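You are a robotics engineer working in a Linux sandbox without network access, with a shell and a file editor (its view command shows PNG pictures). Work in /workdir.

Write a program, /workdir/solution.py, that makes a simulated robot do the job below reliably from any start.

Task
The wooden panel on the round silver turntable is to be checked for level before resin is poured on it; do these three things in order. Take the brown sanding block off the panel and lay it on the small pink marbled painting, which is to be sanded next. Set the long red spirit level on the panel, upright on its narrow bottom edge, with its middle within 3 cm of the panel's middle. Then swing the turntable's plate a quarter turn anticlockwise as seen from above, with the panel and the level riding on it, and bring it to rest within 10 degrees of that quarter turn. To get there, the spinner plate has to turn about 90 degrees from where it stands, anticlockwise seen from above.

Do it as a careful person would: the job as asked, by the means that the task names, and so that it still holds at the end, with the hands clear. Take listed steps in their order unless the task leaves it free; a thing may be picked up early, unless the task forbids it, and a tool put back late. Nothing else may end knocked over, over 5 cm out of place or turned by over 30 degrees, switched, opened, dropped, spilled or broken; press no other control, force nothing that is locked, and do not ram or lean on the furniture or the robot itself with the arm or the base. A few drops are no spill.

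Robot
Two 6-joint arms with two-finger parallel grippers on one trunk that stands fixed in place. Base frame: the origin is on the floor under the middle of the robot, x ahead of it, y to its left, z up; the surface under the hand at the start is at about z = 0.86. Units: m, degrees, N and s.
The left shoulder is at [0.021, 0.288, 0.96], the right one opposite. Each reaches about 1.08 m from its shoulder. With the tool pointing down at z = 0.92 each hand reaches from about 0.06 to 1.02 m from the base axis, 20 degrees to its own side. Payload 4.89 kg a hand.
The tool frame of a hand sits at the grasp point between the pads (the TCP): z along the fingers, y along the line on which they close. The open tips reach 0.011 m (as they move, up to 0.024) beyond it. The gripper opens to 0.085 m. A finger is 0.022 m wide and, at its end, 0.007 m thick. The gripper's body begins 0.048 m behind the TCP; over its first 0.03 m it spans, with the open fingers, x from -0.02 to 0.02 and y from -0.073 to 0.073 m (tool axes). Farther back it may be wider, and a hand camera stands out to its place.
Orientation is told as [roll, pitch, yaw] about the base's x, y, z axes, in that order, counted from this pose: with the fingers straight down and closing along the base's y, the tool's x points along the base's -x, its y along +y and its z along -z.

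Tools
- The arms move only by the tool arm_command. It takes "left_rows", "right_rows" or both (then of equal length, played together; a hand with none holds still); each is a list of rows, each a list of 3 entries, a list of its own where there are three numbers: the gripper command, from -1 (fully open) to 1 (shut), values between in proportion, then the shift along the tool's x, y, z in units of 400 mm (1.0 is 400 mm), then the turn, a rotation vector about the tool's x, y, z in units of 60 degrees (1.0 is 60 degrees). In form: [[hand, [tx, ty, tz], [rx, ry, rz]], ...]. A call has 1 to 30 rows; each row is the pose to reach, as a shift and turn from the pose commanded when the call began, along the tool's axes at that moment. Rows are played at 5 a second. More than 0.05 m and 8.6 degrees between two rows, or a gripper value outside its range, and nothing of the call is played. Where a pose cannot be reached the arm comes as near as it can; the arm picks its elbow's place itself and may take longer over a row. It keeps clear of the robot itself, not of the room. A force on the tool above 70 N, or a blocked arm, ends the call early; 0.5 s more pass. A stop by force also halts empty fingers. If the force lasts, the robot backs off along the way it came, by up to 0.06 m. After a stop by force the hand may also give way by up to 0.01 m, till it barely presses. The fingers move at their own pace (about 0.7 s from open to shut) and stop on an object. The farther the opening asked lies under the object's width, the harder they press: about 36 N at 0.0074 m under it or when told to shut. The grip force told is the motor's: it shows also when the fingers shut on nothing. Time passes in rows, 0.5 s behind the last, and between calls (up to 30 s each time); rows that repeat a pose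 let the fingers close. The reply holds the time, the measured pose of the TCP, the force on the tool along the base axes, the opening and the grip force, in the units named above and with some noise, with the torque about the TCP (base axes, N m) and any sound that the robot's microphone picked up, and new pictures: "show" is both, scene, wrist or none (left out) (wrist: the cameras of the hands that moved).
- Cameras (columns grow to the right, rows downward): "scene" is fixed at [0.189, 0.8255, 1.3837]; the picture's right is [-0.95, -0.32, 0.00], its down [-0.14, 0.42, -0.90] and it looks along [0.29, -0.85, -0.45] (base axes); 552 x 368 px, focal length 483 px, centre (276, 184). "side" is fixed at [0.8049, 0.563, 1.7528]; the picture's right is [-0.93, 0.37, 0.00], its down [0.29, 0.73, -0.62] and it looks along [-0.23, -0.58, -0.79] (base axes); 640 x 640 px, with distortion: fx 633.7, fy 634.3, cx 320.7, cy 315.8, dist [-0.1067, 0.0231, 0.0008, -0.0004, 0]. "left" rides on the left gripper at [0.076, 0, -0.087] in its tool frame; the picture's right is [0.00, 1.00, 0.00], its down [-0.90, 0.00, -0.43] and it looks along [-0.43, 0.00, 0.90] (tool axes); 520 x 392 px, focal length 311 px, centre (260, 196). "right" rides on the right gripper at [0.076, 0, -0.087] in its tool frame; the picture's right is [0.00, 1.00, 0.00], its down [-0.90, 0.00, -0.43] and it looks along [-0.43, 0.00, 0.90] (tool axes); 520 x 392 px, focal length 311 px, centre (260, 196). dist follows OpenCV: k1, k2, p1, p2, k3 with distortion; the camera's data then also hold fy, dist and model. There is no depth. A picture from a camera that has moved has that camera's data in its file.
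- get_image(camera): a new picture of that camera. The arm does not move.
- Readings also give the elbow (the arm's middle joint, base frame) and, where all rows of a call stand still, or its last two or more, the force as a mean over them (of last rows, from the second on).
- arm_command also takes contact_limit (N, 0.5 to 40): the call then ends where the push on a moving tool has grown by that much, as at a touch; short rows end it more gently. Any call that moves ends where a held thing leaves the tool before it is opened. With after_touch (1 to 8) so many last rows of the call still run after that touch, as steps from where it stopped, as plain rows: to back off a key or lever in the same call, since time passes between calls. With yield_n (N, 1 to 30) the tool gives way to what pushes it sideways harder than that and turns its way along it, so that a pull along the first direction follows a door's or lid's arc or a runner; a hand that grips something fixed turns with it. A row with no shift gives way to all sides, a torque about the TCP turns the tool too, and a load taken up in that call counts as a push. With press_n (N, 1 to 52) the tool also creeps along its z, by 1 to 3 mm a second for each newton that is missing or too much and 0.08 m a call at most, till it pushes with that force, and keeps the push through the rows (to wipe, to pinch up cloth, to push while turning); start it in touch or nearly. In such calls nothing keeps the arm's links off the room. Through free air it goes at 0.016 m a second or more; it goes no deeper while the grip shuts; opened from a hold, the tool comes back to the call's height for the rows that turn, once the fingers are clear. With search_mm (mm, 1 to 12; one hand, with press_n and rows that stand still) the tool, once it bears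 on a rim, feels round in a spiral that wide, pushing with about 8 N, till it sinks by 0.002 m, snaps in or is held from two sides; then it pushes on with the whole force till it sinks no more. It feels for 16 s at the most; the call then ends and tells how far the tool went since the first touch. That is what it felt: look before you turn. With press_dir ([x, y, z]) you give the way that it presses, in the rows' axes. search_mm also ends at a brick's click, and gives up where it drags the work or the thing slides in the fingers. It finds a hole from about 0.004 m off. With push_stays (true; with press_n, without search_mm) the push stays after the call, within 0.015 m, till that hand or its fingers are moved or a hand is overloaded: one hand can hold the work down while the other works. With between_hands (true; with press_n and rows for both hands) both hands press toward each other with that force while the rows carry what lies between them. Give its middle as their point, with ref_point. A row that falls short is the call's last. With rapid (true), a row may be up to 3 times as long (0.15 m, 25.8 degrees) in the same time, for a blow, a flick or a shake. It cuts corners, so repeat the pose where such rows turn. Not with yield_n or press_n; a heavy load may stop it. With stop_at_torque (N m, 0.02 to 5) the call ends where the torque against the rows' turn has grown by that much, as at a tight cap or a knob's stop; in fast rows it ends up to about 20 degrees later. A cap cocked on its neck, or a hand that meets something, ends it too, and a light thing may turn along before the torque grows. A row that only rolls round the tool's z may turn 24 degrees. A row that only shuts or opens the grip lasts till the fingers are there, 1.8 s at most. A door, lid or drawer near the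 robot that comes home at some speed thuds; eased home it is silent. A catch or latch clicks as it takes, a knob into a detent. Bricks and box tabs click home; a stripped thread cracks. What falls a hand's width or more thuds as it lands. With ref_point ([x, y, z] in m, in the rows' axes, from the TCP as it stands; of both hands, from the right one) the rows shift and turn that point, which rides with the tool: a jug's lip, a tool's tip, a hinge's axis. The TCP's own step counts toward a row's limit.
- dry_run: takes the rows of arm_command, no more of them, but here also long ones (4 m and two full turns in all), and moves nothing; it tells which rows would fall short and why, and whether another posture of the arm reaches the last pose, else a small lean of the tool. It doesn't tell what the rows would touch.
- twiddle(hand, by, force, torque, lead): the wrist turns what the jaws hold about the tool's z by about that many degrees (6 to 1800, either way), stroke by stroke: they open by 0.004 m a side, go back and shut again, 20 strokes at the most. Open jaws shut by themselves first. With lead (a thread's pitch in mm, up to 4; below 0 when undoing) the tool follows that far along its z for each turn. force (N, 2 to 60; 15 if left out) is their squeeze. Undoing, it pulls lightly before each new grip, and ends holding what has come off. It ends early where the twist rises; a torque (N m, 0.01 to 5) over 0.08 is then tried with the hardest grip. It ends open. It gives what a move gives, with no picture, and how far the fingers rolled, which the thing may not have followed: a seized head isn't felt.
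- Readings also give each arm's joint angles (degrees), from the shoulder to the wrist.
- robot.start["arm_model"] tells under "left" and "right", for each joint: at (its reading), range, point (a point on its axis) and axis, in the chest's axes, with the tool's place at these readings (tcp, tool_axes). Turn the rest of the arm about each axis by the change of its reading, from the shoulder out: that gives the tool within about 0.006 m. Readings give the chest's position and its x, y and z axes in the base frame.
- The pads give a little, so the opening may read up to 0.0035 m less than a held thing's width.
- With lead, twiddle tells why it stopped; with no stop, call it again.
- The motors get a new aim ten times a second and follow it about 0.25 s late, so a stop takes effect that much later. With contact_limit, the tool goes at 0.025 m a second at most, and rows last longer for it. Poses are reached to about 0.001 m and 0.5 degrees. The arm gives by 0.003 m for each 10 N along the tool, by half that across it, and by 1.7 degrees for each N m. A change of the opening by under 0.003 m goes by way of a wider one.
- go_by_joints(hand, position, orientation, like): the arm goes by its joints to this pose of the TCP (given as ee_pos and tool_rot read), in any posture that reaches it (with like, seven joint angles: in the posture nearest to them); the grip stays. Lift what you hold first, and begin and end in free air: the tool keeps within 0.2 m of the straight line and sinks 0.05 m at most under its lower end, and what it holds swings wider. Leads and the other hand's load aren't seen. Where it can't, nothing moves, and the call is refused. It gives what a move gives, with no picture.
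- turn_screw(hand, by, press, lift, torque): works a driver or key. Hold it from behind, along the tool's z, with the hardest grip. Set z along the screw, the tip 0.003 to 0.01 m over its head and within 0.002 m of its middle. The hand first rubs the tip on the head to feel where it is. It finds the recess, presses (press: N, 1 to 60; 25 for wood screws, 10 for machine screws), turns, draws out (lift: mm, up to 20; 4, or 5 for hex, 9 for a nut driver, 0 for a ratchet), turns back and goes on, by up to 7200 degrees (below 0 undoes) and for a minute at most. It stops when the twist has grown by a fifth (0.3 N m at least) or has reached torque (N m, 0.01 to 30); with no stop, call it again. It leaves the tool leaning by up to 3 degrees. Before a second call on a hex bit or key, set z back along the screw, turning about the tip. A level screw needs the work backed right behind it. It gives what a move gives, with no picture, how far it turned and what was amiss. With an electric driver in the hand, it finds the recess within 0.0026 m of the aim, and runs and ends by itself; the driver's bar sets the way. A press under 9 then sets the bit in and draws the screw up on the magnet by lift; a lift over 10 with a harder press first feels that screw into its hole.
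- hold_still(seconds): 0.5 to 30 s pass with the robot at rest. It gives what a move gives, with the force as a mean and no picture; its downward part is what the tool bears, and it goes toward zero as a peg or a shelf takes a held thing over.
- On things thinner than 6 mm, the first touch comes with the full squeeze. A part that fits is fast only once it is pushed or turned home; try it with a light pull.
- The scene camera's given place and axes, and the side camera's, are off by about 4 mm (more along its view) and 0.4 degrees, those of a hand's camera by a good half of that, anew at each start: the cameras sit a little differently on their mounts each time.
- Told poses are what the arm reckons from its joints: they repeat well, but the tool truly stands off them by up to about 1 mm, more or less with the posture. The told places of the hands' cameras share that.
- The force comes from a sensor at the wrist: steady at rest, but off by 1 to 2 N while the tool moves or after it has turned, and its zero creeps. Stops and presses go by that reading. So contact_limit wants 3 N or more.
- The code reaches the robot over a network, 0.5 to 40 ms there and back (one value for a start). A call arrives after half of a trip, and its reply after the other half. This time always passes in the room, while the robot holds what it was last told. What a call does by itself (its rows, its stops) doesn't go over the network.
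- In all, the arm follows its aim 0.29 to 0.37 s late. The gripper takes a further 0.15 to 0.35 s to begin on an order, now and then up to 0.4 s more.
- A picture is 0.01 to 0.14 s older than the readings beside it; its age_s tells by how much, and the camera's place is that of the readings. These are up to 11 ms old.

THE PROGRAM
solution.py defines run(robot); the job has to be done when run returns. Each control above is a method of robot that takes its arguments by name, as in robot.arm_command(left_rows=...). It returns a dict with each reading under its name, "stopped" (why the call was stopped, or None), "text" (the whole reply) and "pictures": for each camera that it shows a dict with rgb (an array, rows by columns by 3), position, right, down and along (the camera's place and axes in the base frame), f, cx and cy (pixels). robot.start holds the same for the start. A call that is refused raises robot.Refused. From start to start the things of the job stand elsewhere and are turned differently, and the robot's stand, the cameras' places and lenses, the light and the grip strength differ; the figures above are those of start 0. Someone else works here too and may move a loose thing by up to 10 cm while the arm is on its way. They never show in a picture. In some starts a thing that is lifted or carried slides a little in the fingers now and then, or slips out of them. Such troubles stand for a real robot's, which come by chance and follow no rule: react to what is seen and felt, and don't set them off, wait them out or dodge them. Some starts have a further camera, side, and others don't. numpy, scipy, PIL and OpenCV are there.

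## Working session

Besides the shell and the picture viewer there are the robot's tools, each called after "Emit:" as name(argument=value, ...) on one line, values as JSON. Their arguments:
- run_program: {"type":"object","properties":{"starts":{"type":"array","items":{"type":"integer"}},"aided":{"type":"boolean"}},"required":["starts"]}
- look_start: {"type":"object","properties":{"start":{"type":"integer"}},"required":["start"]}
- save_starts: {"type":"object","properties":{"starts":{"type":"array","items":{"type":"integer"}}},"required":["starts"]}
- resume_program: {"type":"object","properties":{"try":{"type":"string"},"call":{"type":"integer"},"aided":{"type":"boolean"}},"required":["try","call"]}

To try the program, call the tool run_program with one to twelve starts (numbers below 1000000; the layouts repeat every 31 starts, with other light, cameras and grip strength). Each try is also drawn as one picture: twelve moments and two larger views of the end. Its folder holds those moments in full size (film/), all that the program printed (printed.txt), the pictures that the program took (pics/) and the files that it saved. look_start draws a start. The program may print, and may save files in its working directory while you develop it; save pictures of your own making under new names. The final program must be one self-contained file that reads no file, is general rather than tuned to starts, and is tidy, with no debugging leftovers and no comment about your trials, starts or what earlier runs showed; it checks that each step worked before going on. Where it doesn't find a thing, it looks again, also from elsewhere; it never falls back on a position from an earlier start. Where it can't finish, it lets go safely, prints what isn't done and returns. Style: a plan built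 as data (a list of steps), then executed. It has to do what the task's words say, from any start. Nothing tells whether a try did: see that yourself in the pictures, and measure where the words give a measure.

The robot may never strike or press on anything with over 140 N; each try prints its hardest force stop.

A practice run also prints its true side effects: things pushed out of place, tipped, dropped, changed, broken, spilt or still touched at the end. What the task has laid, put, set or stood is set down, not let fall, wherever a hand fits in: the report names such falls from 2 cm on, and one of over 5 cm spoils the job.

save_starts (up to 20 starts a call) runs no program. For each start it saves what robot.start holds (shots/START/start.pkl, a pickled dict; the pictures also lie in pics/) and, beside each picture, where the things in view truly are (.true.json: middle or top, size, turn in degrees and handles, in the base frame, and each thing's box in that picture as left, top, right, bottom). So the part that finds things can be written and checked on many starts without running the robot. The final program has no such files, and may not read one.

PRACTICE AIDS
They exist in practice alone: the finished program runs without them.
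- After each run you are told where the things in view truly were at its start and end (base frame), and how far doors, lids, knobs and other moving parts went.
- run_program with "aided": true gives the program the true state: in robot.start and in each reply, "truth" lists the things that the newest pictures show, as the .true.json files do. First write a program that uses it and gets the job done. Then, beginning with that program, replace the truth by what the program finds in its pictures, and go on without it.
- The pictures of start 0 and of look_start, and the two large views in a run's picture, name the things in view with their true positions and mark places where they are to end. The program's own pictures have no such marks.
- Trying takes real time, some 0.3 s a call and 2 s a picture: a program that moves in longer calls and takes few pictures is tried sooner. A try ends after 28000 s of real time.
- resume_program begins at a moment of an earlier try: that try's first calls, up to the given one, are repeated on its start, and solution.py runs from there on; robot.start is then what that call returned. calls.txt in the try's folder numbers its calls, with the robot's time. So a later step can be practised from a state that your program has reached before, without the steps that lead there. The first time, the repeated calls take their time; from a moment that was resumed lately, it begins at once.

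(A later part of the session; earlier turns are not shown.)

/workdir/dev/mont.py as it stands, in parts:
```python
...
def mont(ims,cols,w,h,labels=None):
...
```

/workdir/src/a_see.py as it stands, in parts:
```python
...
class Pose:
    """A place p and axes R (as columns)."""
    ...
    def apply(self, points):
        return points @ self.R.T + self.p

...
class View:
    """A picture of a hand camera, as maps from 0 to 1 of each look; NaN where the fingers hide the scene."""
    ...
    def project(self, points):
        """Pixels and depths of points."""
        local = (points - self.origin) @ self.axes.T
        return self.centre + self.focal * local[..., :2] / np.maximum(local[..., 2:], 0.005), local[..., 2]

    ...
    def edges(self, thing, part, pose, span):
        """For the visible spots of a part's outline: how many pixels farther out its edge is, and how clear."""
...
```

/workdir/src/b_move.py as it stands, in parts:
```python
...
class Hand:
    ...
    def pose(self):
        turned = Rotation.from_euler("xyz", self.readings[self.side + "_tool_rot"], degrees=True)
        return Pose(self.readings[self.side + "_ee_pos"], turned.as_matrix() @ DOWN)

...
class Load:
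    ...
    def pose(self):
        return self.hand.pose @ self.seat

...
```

```bash
cd /workdir && cat dev/hooks.py dev/build.sh dev/ed.py dev/mont.py
```

```text
# ======== practice only: logging
import pickle as _pk, traceback as _tb
_L=open('log.txt','w'); _T={}; _V=[]; _clock=[0]; _n=[0]
_NM={'plate':'spinner plate','panel':'wood panel','painting':'small painting'}
def _log(*a): print('%3d %6.1f'%(_n[0],_clock[0]),*a,file=_L,flush=True)
def _ps(p): return None if p is None else '%s y%.1f t%.1f'%(np.round(p.p,4).tolist(),p.yaw,p.tilt)
def _err(th,p):
    t=_T.get(_NM.get(th.name,th.name))
    return '' if not t or p is None else 'ERR %s y%.1f truetilt %s'%(np.round((p.p-t['centre'])*1e3).astype(int).tolist(),wrap(p.yaw-t.get('yaw',p.yaw),90),t.get('tilt'))
class _R:
    def __init__(s,r): s.r=r; s.start=r.start; s.Refused=r.Refused; s.note(r.start)
    def note(s,r):
        for t in r.get('truth',[]): _T[t['name']]=t
        _clock[0]=r.get('clock',_clock[0])
    def __getattr__(s,n):
        def f(**k):
            _n[0]+=1; r=getattr(s.r,n)(**k); s.note(r)
            if n=='arm_command':
                h='left' if 'left_rows' in k else 'right'
                _log('   mv',h[0],len(k[h+'_rows']),r[h+'_ee_pos'],r[h+'_tool_rot'],'F',r[h+'_contact_force'],'w',r[h+'_width'],r[h+'_finger_force'],[(a,str(r[a])[:70]) for a in r if a not in s.start and 'allow' not in a and 'mean' not in a])
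            if n=='dry_run' and 'short' in r['text']: _log('   dry',r['text'][:130])
            return r
        return f
_vi=View.__init__
def _vinit(s,picture,wood,tool,opening):
    _vi(s,picture,wood,tool,opening); s.id=len(_V); _V.append((picture,wood,tool.p,tool.R,opening,dict(_T)))
View.__init__=_vinit
_me=measure
def measure(th,views,b):
    f=_me(th,views,b); _log(' measure',th.name,[v.id for v in views],_ps(f.pose),'score %.2f'%f.score,_err(th,f.pose)); return f
def _trace(cls,name,after=None):
    g=getattr(cls,name)
    def f(s,*a,**k):
        try: r=g(s,*a,**k)
        except Exception as e: _log('!!',name,repr(e)[:150]); raise
        _log(name,after(s,r,*a) if after else ''); return r
    setattr(cls,name,f)
_cf=Job.confirm
def _confirm(s,th,pose,view,within):
    f=refine(th,pose,[view],FLAT); _log(' confirm',th.name,[view.id],'score %.2f'%f.score,'shift',np.round((f.pose.p-pose.p)*1e3,1).tolist(),'vial %.2f'%vial_seen(f.pose,[view]),_err(th,f.pose)); return _cf(s,th,pose,view,within)
Job.confirm=_confirm
_trace(Load,'watch',lambda s,r:'[%d] slide %.1f pitch %.1f %s'%(r.id,s.slide*1e3,s.seat.angle(s.first_seat),_err(s.thing,s.pose)))
_trace(Load,'lower',lambda s,r,p:str(r))
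_trace(Job,'choose_grasp',lambda s,r,*a:'%s tool %s lean %.0f open %.3f crowd %.4f'%(_ps(r.pose),np.round(r.tool.p,3).tolist(),np.degrees(np.arcsin(r.tool.R[0,2])),r.opening,s.crowding(r)))
_trace(Job,'let_go'); _trace(Job,'roll_over')
_run=run
def print(*a,file=None,**k):
    import builtins
    if file is None: _log('PRINT',*a)
    else: builtins.print(*a,file=file,**k)
def run(robot):
    try: _run(_R(robot))
    except Exception: _log(_tb.format_exc()); raise
    finally: _pk.dump(_V,open('views.pkl','wb'))
#!/bin/bash
cd /workdir; cat src/a_see.py src/b_move.py src/c_job.py "$@" > solution.py; python3 -c "compile(open('solution.py').read(),'s','exec')"; wc -l solution.py
class Ed:
    def __init__(s,f): s.f='/workdir/'+f; s.s=open(s.f).read()
    def __enter__(s): return s
    def __exit__(s,t,*a):
        if t is None: open(s.f,'w').write(s.s)
    def rep(s,a,b):
        assert s.s.count(a)>=1,a
        s.s=s.s.replace(a,b)
    def between(s,a,b,new):
        i=s.s.index(a); j=s.s.index(b,i); s.s=s.s[:i]+new+s.s[j:]
import sys,cv2,numpy as np
def mont(ims,cols,w,h,labels=None):
    out=[]
    for i,im in enumerate(ims):
        if im is None: im=np.zeros((h,w,3),np.uint8)
        im=cv2.resize(im,(w,h),interpolation=cv2.INTER_AREA)
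        if labels: cv2.putText(im,str(labels[i]),(4,16),0,0.55,(0,255,255),2)
        out.append(im)
    while len(out)%cols: out.append(np.zeros((h,w,3),np.uint8))
    return np.vstack([np.hstack(out[i:i+cols]) for i in range(0,len(out),cols)])
if __name__=='__main__':
    cam=sys.argv[1]; ss=sys.argv[2:]
    cv2.imwrite(f'/workdir/dev/m_{cam}.png',mont([cv2.imread(f'/workdir/shots/{s}/pics/000_{cam}.png') for s in ss],4,460,330,ss))
```

```bash
cd /workdir && grep -v '   mv' runs/005_start1/log.txt | cut -c1-190
```

```text
  8    8.3  measure plate [2, 3] [0.5999, -0.1425, 0.9174] y2.3 t0.0 score 0.92 ERR [0, -2, -1] y0.0 truetilt None
  8    8.3  measure panel [2, 3] [0.6014, -0.1437, 0.9314] y19.9 t0.0 score 0.93 ERR [1, -4, -2] y-0.1 truetilt 0
  9    8.3    dry right hand would fall short: row 2, 3 (row 2: joint 3 at its end (1 is at the shoulder); short by 0.115 m and 8.0 degrees; another
 10    8.3    dry right hand would fall short: row 2 (row 2: joint 3 at its end (1 is at the shoulder); short by 0.05 m and 3.0 degrees; another pos
 15   14.6  measure painting [4, 5] [0.6981, 0.1858, 0.869] y13.9 t0.0 score 0.94 ERR [1, -2, 0] y-0.1 truetilt 0
 20   20.1  measure sanding block [6, 7] [0.6022, -0.1424, 0.9573] y89.9 t0.0 score 0.91 ERR [2, -2, 0] y-0.1 truetilt 0
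 21   20.1 choose_grasp [0.6022, -0.1424, 0.957] y89.9 t0.0 tool [0.0, 0.0, 0.011] lean 12 open 0.085 crowd 0.0000
 25   24.8  confirm sanding block [8] score 0.87 shift [-0.2, 0.3, -0.5] vial 0.00 ERR [2, -2, 0] y-0.1 truetilt 0
 28   29.9  confirm sanding block [9] score 0.89 shift [0.0, 0.2, -0.6] vial 0.00 ERR [2, -2, -1] y-0.3 truetilt 0
 32   34.0 watch [11] slide 0.4 pitch 0.0 ERR [0, -2, -1] y-0.1 truetilt 0
 35   38.7 watch [12] slide 0.7 pitch 0.0 ERR [0, -1, 0] y0.6 truetilt 0
 37   43.1 watch [13] slide 1.0 pitch 0.0 ERR [0, -2, 1] y0.6 truetilt 0
 39   45.7 watch [14] slide 1.0 pitch 0.0 ERR [0, -2, -1] y0.7 truetilt 0
 39   45.7 lower True
 42   49.0    dry right hand would fall short: row 1, 2, 3 (row 1: joint 3 at its end (1 is at the shoulder); short by 0.021 m and 2.0 degrees; anot
 43   49.0    dry right hand would fall short: row 2 (row 2: joint 3 at its end (1 is at the shoulder); short by 0.083 m and 6.0 degrees; another po
 50   54.9  measure sanding block [15, 16] [0.7019, 0.1862, 0.8901] y43.8 t0.0 score 0.93 ERR [3, -2, -3] y0.8 truetilt 0
 50   54.9  measure painting [15, 16] [0.6981, 0.1858, 0.8689] y13.9 t0.0 score 0.94 ERR [1, -2, 0] y-0.1 truetilt 0
 55   60.6  measure panel [17, 18] [0.6014, -0.1439, 0.9315] y19.9 t0.0 score 0.95 ERR [1, -4, -1] y-0.1 truetilt 0
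 58   63.0  measure spirit level [19] None score 0.00 
 61   68.2  measure spirit level [20] [0.4616, 0.309, 0.8769] y90.0 t0.0 score 0.80 ERR [0, 2, -9] y0.0 truetilt 0
 62   68.2    dry right hand would fall short: row 2, 3 (row 2: joint 3 at its end (1 is at the shoulder); short by 0.106 m and 24.0 degrees; anothe
 67   75.3  measure spirit level [21, 22] [0.463, 0.3046, 0.8843] y89.8 t0.0 score 0.90 ERR [1, -2, -2] y-0.2 truetilt 0
 68   75.3 choose_grasp [0.463, 0.3046, 0.886] y89.8 t0.0 tool [0.0, 0.0, 0.004] lean 0 open 0.048 crowd 0.0000
 72   84.2  confirm spirit level [23] score 0.92 shift [1.4, 0.1, 1.4] vial 0.98 ERR [2, -2, 1] y-0.2 truetilt 0
 75   90.0  confirm spirit level [24] score 0.97 shift [0.1, 1.2, -0.4] vial 0.89 ERR [2, -1, 0] y-0.0 truetilt 0
 79   94.1 watch [26] slide 0.6 pitch 0.0 ERR [0, -2, -1] y-0.2 truetilt 0
 81   95.8 watch [27] slide 7.7 pitch 0.0 ERR [-1, -2, -1] y0.3 truetilt 0
 83  101.8 watch [28] slide 10.5 pitch 0.0 ERR [-1, -2, -1] y0.5 truetilt 0
 85  106.3 watch [29] slide 9.9 pitch 0.0 ERR [-1, -1, -1] y0.0 truetilt 0
 85  106.3  confirm panel [29] score 1.00 shift [-0.3, 0.8, -1.2] vial 0.00 ERR [1, -3, -1] y0.0 truetilt 0
 87  108.1 watch [30] slide 9.8 pitch 0.0 ERR [-2, -1, 0] y0.0 truetilt 0
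 89  110.8 watch [31] slide 9.3 pitch 0.0 ERR [-2, -1, 0] y0.0 truetilt 0
 89  110.8 lower True
 96  120.9  measure spirit level [32, 33] [0.6045, -0.1431, 0.9659] y20.1 t3.0 score 0.83 ERR [1, 0, -2] y0.1 truetilt 0
103  129.3  measure spirit level [34, 35, 36] [0.6043, -0.1438, 0.9669] y20.0 t0.0 score 0.77 ERR [1, -1, -1] y-0.0 truetilt 0
103  129.3  measure panel [34, 35, 36] [0.742, 0.0772, 0.9253] y89.0 t0.0 score 0.23 ERR [142, 217, -8] y-21.0 truetilt 0
108  139.2  measure panel [37, 38] [0.6014, -0.1439, 0.9311] y19.9 t0.0 score 0.86 ERR [1, -4, -2] y-0.1 truetilt 0
109  139.2    dry right hand would fall short: row 2, 3 (row 2: joint 3 at its end (1 is at the shoulder); short by 0.131 m and 9.0 degrees; another
110  139.2    dry right hand would fall short: row 2 (row 2: joint 3 at its end (1 is at the shoulder); short by 0.068 m and 4.0 degrees; another po
115  145.1  measure sanding block [39, 40] [0.7022, 0.1865, 0.89] y43.8 t0.0 score 0.93 ERR [3, -1, -3] y0.8 truetilt 0
115  145.1  measure painting [39, 40] [0.698, 0.1859, 0.8691] y13.9 t0.0 score 0.93 ERR [1, -2, 0] y-0.1 truetilt 0
120  150.8  measure plate [41, 42] [0.5999, -0.1424, 0.9172] y0.8 t0.0 score 0.87 ERR [0, -2, -1] y0.0 truetilt None
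120  150.8  measure panel [41, 42] [0.6013, -0.1438, 0.931] y19.9 t0.0 score 0.86 ERR [1, -4, -2] y-0.1 truetilt 0
120  150.8  measure spirit level [41, 42] [0.6047, -0.1457, 0.9649] y20.0 t0.0 score 0.93 ERR [2, -3, -3] y0.0 truetilt 0
125  159.4  confirm panel [43] score 0.80 shift [1.4, 0.6, -1.5] vial 0.00 ERR [3, -3, -2] y0.1 truetilt 0
136  182.3  measure panel [44, 45] [0.6014, -0.1438, 0.9311] y110.2 t0.0 score 0.80 ERR [1, -4, -2] y0.2 truetilt 0
141  186.5  measure spirit level [46, 47] [0.6041, -0.139, 0.9661] y110.3 t0.0 score 0.90 ERR [1, -2, -2] y0.3 truetilt 0
141  186.5  measure panel [46, 47] [0.6013, -0.1439, 0.9313] y110.3 t0.0 score 0.81 ERR [1, -4, -2] y0.3 truetilt 0
142  191.9 PRINT All steps are done and checked.
```

```bash
cd /workdir && grep -v '   mv' runs/005_start3/log.txt | cut -c1-190; ls runs/005_start3
```

```text
  8    9.0  measure plate [2, 3] [0.7041, -0.2393, 0.9152] y6.7 t0.0 score 0.88 ERR [4, 1, -3] y0.0 truetilt None
  8    9.0  measure panel [2, 3] [0.7057, -0.2405, 0.9297] y20.0 t0.0 score 0.85 ERR [6, 0, -3] y-0.0 truetilt 0
  9    9.0    dry right hand would fall short: row 2, 3 (row 2: joint 3 at its end (1 is at the shoulder); short by 0.147 m and 11.0 degrees; anothe
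 10    9.0    dry right hand would fall short: row 2 (row 2: joint 3 at its end (1 is at the shoulder); short by 0.08 m and 6.0 degrees; another pos
 15   15.2  measure painting [4, 5] [0.7984, 0.1331, 0.8697] y2.3 t0.0 score 0.84 ERR [4, 2, 1] y0.3 truetilt 0
 20   21.1  measure sanding block [6, 7] [0.7014, -0.2376, 0.9555] y89.5 t0.0 score 0.87 ERR [1, 2, -1] y-0.5 truetilt 0
 21   21.1 choose_grasp [0.7014, -0.2376, 0.957] y89.5 t0.0 tool [0.0, 0.0, 0.012] lean 18 open 0.085 crowd 0.0000
 25   25.8  confirm sanding block [8] score 0.91 shift [-0.9, 2.2, -3.6] vial 0.00 ERR [1, 5, -4] y-0.2 truetilt 0
 28   31.1  confirm sanding block [9] score 0.85 shift [-0.3, -0.0, -2.7] vial 0.00 ERR [0, 5, -3] y-0.4 truetilt 0
 32   35.2 watch [11] slide 2.2 pitch 4.7 ERR [0, 4, 0] y-0.2 truetilt 5
 35   40.6 watch [12] slide 1.8 pitch 4.7 ERR [5, 3, 0] y-0.3 truetilt 1
 37   45.0 watch [13] slide 1.9 pitch 4.7 ERR [5, 3, 0] y-0.2 truetilt 1
 39   47.8 watch [14] slide 2.0 pitch 4.7 ERR [5, 2, 0] y-0.3 truetilt 0
 39   47.8 lower True
 42   51.2    dry right hand would fall short: row 1, 2, 3 (row 1: joint 3 at its end (1 is at the shoulder); short by 0.059 m and 7.0 degrees; anot
 43   51.2    dry right hand would fall short: row 1, 2, 3 (row 1: joint 3 at its end (1 is at the shoulder); short by 0.033 m and 3.0 degrees; anot
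 44   51.2    dry right hand would fall short: row 2 (row 2: joint 3 at its end (1 is at the shoulder); short by 0.059 m and 2.0 degrees; another po
 51   57.0  measure sanding block [15, 16] [0.8007, 0.1324, 0.8912] y36.7 t0.0 score 0.88 ERR [7, 2, -2] y-0.3 truetilt 0
 51   57.0  measure painting [15, 16] [0.7989, 0.1332, 0.8704] y2.3 t0.0 score 0.81 ERR [5, 2, 1] y0.3 truetilt 0
 56   62.9  measure panel [17, 18] [0.7058, -0.2409, 0.9301] y19.9 t0.0 score 0.87 ERR [6, -1, -3] y-0.1 truetilt 0
 61   69.0  measure spirit level [19, 20] [0.523, 0.1151, 0.8838] y89.8 t0.0 score 0.86 ERR [5, 0, -2] y-0.2 truetilt 0
 62   69.0 choose_grasp [0.523, 0.1151, 0.886] y89.8 t0.0 tool [0.0, 0.0, 0.004] lean 0 open 0.048 crowd 0.0000
 66   77.5  confirm spirit level [21] score 0.96 shift [-4.6, 2.7, -2.3] vial 0.99 ERR [0, 3, -2] y-0.2 truetilt 0
 69   83.3  confirm spirit level [22] score 0.99 shift [-0.2, 1.4, -4.2] vial 0.92 ERR [0, 4, -4] y-0.1 truetilt 0
 73   87.3 watch [24] slide 3.1 pitch 0.0 ERR [1, 3, 0] y-0.2 truetilt 0
 75   89.3 watch [25] slide 3.6 pitch 0.0 ERR [0, 4, -1] y-0.4 truetilt 0
 77   94.4 watch [26] slide 3.6 pitch 0.0 ERR [0, 3, -1] y-0.4 truetilt 0
 79   99.6 watch [27] slide 3.0 pitch 0.0 ERR [4, 0, -1] y0.0 truetilt 0
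 79   99.6  confirm panel [27] score 0.99 shift [-0.6, 1.6, -4.9] vial 0.00 ERR [5, 1, -5] y-0.0 truetilt 0
 81  101.4 watch [28] slide 2.6 pitch 0.0 ERR [3, 0, 0] y0.0 truetilt 0
 83  104.0 watch [29] slide 2.6 pitch 0.0 ERR [3, 0, 0] y0.0 truetilt 0
 83  104.0 lower True
 90  114.3  measure spirit level [30, 31] [0.7013, -0.2375, 0.9651] y20.1 t3.8 score 0.78 ERR [-1, 3, -3] y0.1 truetilt 0
 97  122.4  measure spirit level [32, 33, 34] [0.7011, -0.2392, 0.9675] y20.1 t0.0 score 0.68 ERR [-1, 2, -1] y0.1 truetilt 0
 97  122.4  measure panel [32, 33, 34] [0.7003, -0.238, 0.9287] y19.8 t0.0 score 0.59 ERR [0, 2, -4] y-0.2 truetilt 0
102  132.7  measure panel [35, 36] [0.7058, -0.2408, 0.9292] y19.7 t0.0 score 0.79 ERR [6, -1, -4] y-0.3 truetilt 0
103  132.7    dry right hand would fall short: row 2, 3 (row 2: joint 3 at its end (1 is at the shoulder); short by 0.178 m and 13.0 degrees; anothe
104  132.7    dry right hand would fall short: row 2, 3 (row 2: joint 3 at its end (1 is at the shoulder); short by 0.114 m and 7.0 degrees; another
105  132.7    dry right hand would fall short: row 2 (row 2: joint 3 at its end (1 is at the shoulder); short by 0.034 m and 2.0 degrees; another po
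110  138.6  measure sanding block [37, 38] [0.8007, 0.1326, 0.8909] y36.7 t0.0 score 0.88 ERR [7, 3, -2] y-0.3 truetilt 0
110  138.6  measure painting [37, 38] [0.7988, 0.1334, 0.8704] y2.3 t0.0 score 0.82 ERR [5, 2, 1] y0.3 truetilt 0
115  144.6  measure plate [39, 40] [0.7041, -0.2393, 0.9152] y7.2 t0.0 score 0.81 ERR [4, 1, -3] y0.0 truetilt None
115  144.6  measure panel [39, 40] [0.7056, -0.2407, 0.9293] y19.7 t0.0 score 0.78 ERR [6, -1, -4] y-0.3 truetilt 0
115  144.6  measure spirit level [39, 40] [0.7069, -0.241, 0.9643] y20.1 t0.0 score 0.92 ERR [5, 0, -4] y0.1 truetilt 0
120  153.0  confirm panel [41] score 0.80 shift [0.9, 0.9, -4.2] vial 0.00 ERR [6, 0, -4] y-0.3 truetilt 0
131  176.7  measure panel [42, 43] [0.7058, -0.2412, 0.9301] y111.1 t0.0 score 0.70 ERR [6, -1, -3] y0.1 truetilt 0
136  181.2  measure spirit level [44, 45] [0.7049, -0.2364, 0.9677] y111.5 t3.1 score 0.89 ERR [4, 2, 0] y-0.5 truetilt 0
137  181.2    dry right hand would fall short: row 1, 2, 3 (row 1: joint 3 at its end (1 is at the shoulder); short by 0.021 m and 4.0 degrees; anot
138  181.2    dry right hand would fall short: row 1, 2 (row 1: joint 3 at its end (1 is at the shoulder); short by 0.003 m and 1.0 degrees; another
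145  189.8  measure spirit level [46, 47, 48] [0.7051, -0.2372, 0.9686] y111.5 t3.5 score 0.86 ERR [4, 1, 1] y-0.5 truetilt 0
145  189.8  measure panel [46, 47, 48] [0.706, -0.2408, 0.9333] y110.9 t0.0 score 0.60 ERR [6, -1, 0] y-0.1 truetilt 0
150  198.2  measure panel [49, 50] [0.7056, -0.2414, 0.9302] y111.1 t0.0 score 0.68 ERR [6, -1, -3] y0.1 truetilt 0
151  201.6 PRINT All steps are done and checked.
calls.txt
film
film.png
log.txt
pics
printed.txt
solution.py
views.pkl
```

View /workdir/runs/005_start3/film.png

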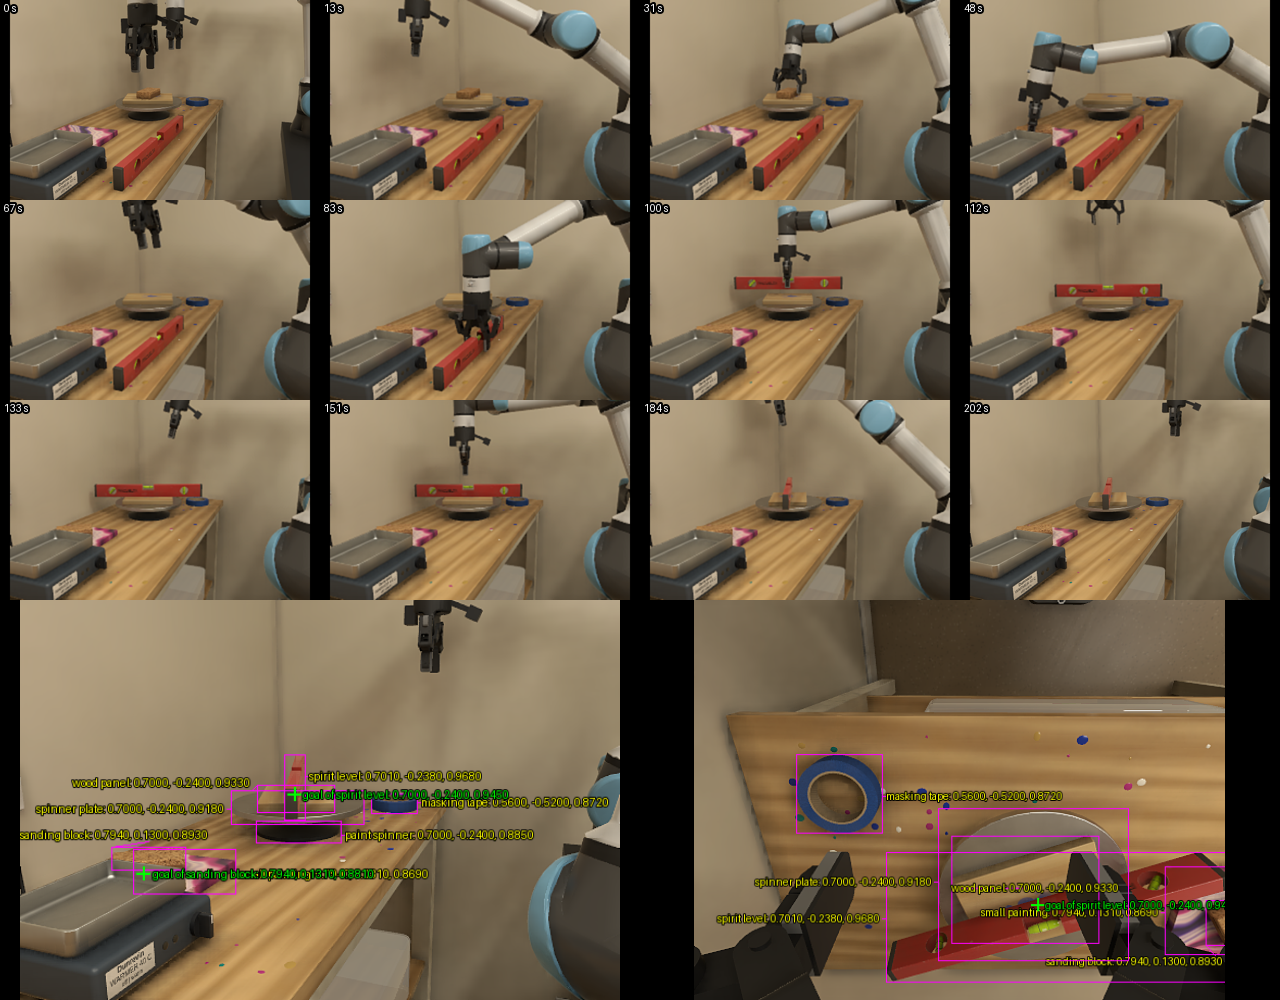

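```bash
cd /workdir && cat dev/t1.py dev/lab.py; cat > dev/vw.py <<'EOF'
import sys,pickle,numpy as np,cv2
sys.path.insert(0,'/workdir/dev')
from mont import mont
src=''.join(open('/workdir/src/'+f).read() for f in ('a_see.py','b_move.py','c_job.py'))
import types
S=types.ModuleType('S'); sys.modules['S']=S; exec(compile(src,'sol','exec'),S.__dict__)
def load(run): return pickle.load(open(f'/workdir/runs/{run}/views.pkl','rb'))
def mk(v):
    w=S.View(v[0],v[1],S.Pose(v[2],v[3]),v[4]); w.rgb=v[0]['rgb']; w.truth=v[5]; return w
def draw(im,view,thing,pose,col=(0,255,0)):
    for part in thing.parts:
        sp,n,off,w=view.edges(thing,part,pose,6)
        px=view.project(pose.apply(sp))[0]
        for p,o,ww in zip(px,off,w):
            cv2.circle(im,(int(round(p[0])),int(round(p[1]))),1,col if ww>0.5 and abs(o)<2.5 else (255,0,255),-1)
    return im
if __name__=='__main__':
    V=load(sys.argv[1]); ids=[int(a) for a in sys.argv[2:]]
    cv2.imwrite('/workdir/dev/v.png',mont([V[i][0]['rgb'][...,::-1].copy() for i in ids],min(3,len(ids)),520,392,ids))
EOF
python3 dev/vw.py 005_start3 30 31 32 33 34 46 47 48 49
```

```text
import sys,time; sys.path.insert(0,'/workdir/src')
from lab import *
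from a_see import *
import a_see, collections
from mont import mont
DOWN=np.diag([-1.,1,-1])
NM={PLATE:'spinner plate',PANEL:'wood panel',PAINTING:'small painting',BLOCK:'sanding block',LEVEL:'spirit level'}
def mk(r,wood,h='right'):
    v=View(r['pictures'][h],wood,Pose(r[h+'_ee_pos'],Rotation.from_euler('xyz',r[h+'_tool_rot'],degrees=True).as_matrix()@DOWN),r[h+'_width']); v.rgb=r['pictures'][h]['rgb']; return v
def tp(T,th): t=T[NM[th]]; return Pose(t['centre'],turn(Z,t.get('yaw',0)))
def draw(v,th,pose,ev=True):
    m=v.maps[th.look]
    im=v.rgb[...,::-1].astype(np.float32)
    if ev: im=im*.5+np.nan_to_num(m)[...,None]*127
    im[np.isnan(m),0]+=100; im=np.ascontiguousarray(np.clip(im,0,255).astype(np.uint8))
    if pose is not None:
      for part in th.parts:
        s,n,o,w=v.edges(th,part,pose,5); px=v.project(pose.apply(s))[0]
        for p,oo,ww in zip(px,o,w): cv2.circle(im,tuple(np.round(p).astype(int).tolist()),1,(0,255,0) if ww>.5 and abs(oo)<2 else (0,0,255),-1)
    return im
if __name__=='__main__':
  E=collections.defaultdict(list); ims=[];lb=[]
  for s,tag,r,T in logs():
    if 'right' not in r['pictures']: continue
    if tag=='start': wood=wood_chroma(r['pictures']['right']['rgb']); V={}
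    v=V[tag]=mk(r,wood)
    jobs={'survey1':[(PLATE,['start']),(PANEL,['start']),(BLOCK,['start'])],'survey2':[(PAINTING,['survey1'])],'level high':[(LEVEL,['survey2'])],'end':[(LEVEL,[]),(PANEL,[]),(PLATE,[])]}.get(tag,[])
    near={'block hover':[BLOCK],'block down':[BLOCK],'block grip':[BLOCK],'block lift':[BLOCK],'block over':[BLOCK,PAINTING],'block set':[BLOCK],'level hover':[LEVEL],'level down':[LEVEL],'level grip':[LEVEL],'level lift':[LEVEL],'level over':[LEVEL,PANEL],'turn hover':[PLATE,PANEL]}.get(tag,[])
    for th,o in jobs+[(t,None) for t in near]:
        t0=time.time(); q=tp(T,th)
        f=measure(th,[v]+[V[k] for k in o],.86) if o is not None else refine(th,q.shifted([.003,-.003,0]),[v],FLAT if th not in(BLOCK,LEVEL) or 'hover' in tag or 'down' in tag else PINCHED)
        if tag in('block over','block set','level lift','level over') and th.carried and r['right_width']<th.size[1]-.004: continue
        if f.pose is None: print('none',s,tag,th.name); continue
        e=q.inverse()@f.pose
        E[tag,th.name].append(list(e.p*1000)+[wrap(e.yaw,90)*(th is not PLATE),e.tilt,f.score,time.time()-t0])
        if s==int(sys.argv[1]) and (th in(BLOCK,LEVEL) or 'over' in tag): ims.append(draw(v,th,f.pose)); lb.append(tag+' %.2f'%f.score)
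  np.set_printoptions(precision=1,suppress=True,linewidth=200)
  for k,e in E.items():
    e=np.array(e); print(k,'med',np.median(e[:,:5],0),'max',np.abs(e[:,:5]).max(0),'score %.2f %.2f t %.2f'%(e[:,5].min(),np.median(e[:,5]),e[:,6].mean()))
  cv2.imwrite('/workdir/dev/z.png',mont(ims[:16],4,390,294,lb))
import numpy as np,cv2,pickle,glob,itertools,sys
sys.path.insert(0,'/workdir/dev')
from summ import truth
def proj(p,X):
    d=np.asarray(X)-p['position']; z=d@p['along']; x=d@p['right']/z; y=d@p['down']/z
    if 'dist' in p:
        k1,k2,p1,p2,k3=p['dist']; r=x*x+y*y; f=1+k1*r+k2*r*r+k3*r**3
        x,y=x*f+2*p1*x*y+p2*(r+2*x*x),y*f+p1*(r+2*y*y)+2*p2*x*y
    return np.stack([p['cx']+p['f']*x-.5,p['cy']+p.get('fy',p['f'])*y-.5],-1),z
def pts(t):
    if t['name']=='spinner plate':
        a=np.linspace(0,6.283,60); return np.array([[.14*np.cos(b),.14*np.sin(b),z] for b in a for z in(-.006,.006)])+t['centre']
    a=np.radians(t['yaw']);R=np.array([[np.cos(a),-np.sin(a),0],[np.sin(a),np.cos(a),0],[0,0,1]])
    return np.array(list(itertools.product((-.5,.5),repeat=3)))*t['size']@R.T+t['centre']
ORDER=['table','masking tape','bottle warmer','small painting','spinner plate','wood panel','sanding block','spirit level']
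def labels(p,T):
    L=np.zeros(p['rgb'].shape[:2],np.uint8); c=T['spinner plate']['centre']
    T=dict(T); T['table']=dict(name='table',centre=[c[0],c[1]+.1,.86],size=[.46,.8,0],yaw=0)
    for i,n in enumerate(ORDER):
        if n not in T: continue
        uv,z=proj(p,pts(T[n]))
        if z.min()<.01: continue
        cv2.fillConvexPoly(L,cv2.convexHull((uv*16).astype(np.int32)),i+1,shift=4)
    return L
def starts():
    for d in sorted(glob.glob('/workdir/shots/*'),key=lambda d:int(d.split('/')[-1])):
        s=int(d.split('/')[-1]); yield s,pickle.load(open(d+'/start.pkl','rb')),truth(s)
def logs(pat='00[23]_start*'):
    for d in sorted(glob.glob('/workdir/runs/'+pat),key=lambda d:int(d.split('start')[-1])):
        T={}
        for tag,r in pickle.load(open(d+'/log.pkl','rb')):
            T={**T,**{t['name']:t for t in r['truth']}}
            yield int(d.split('start')[-1]),tag,r,T
```

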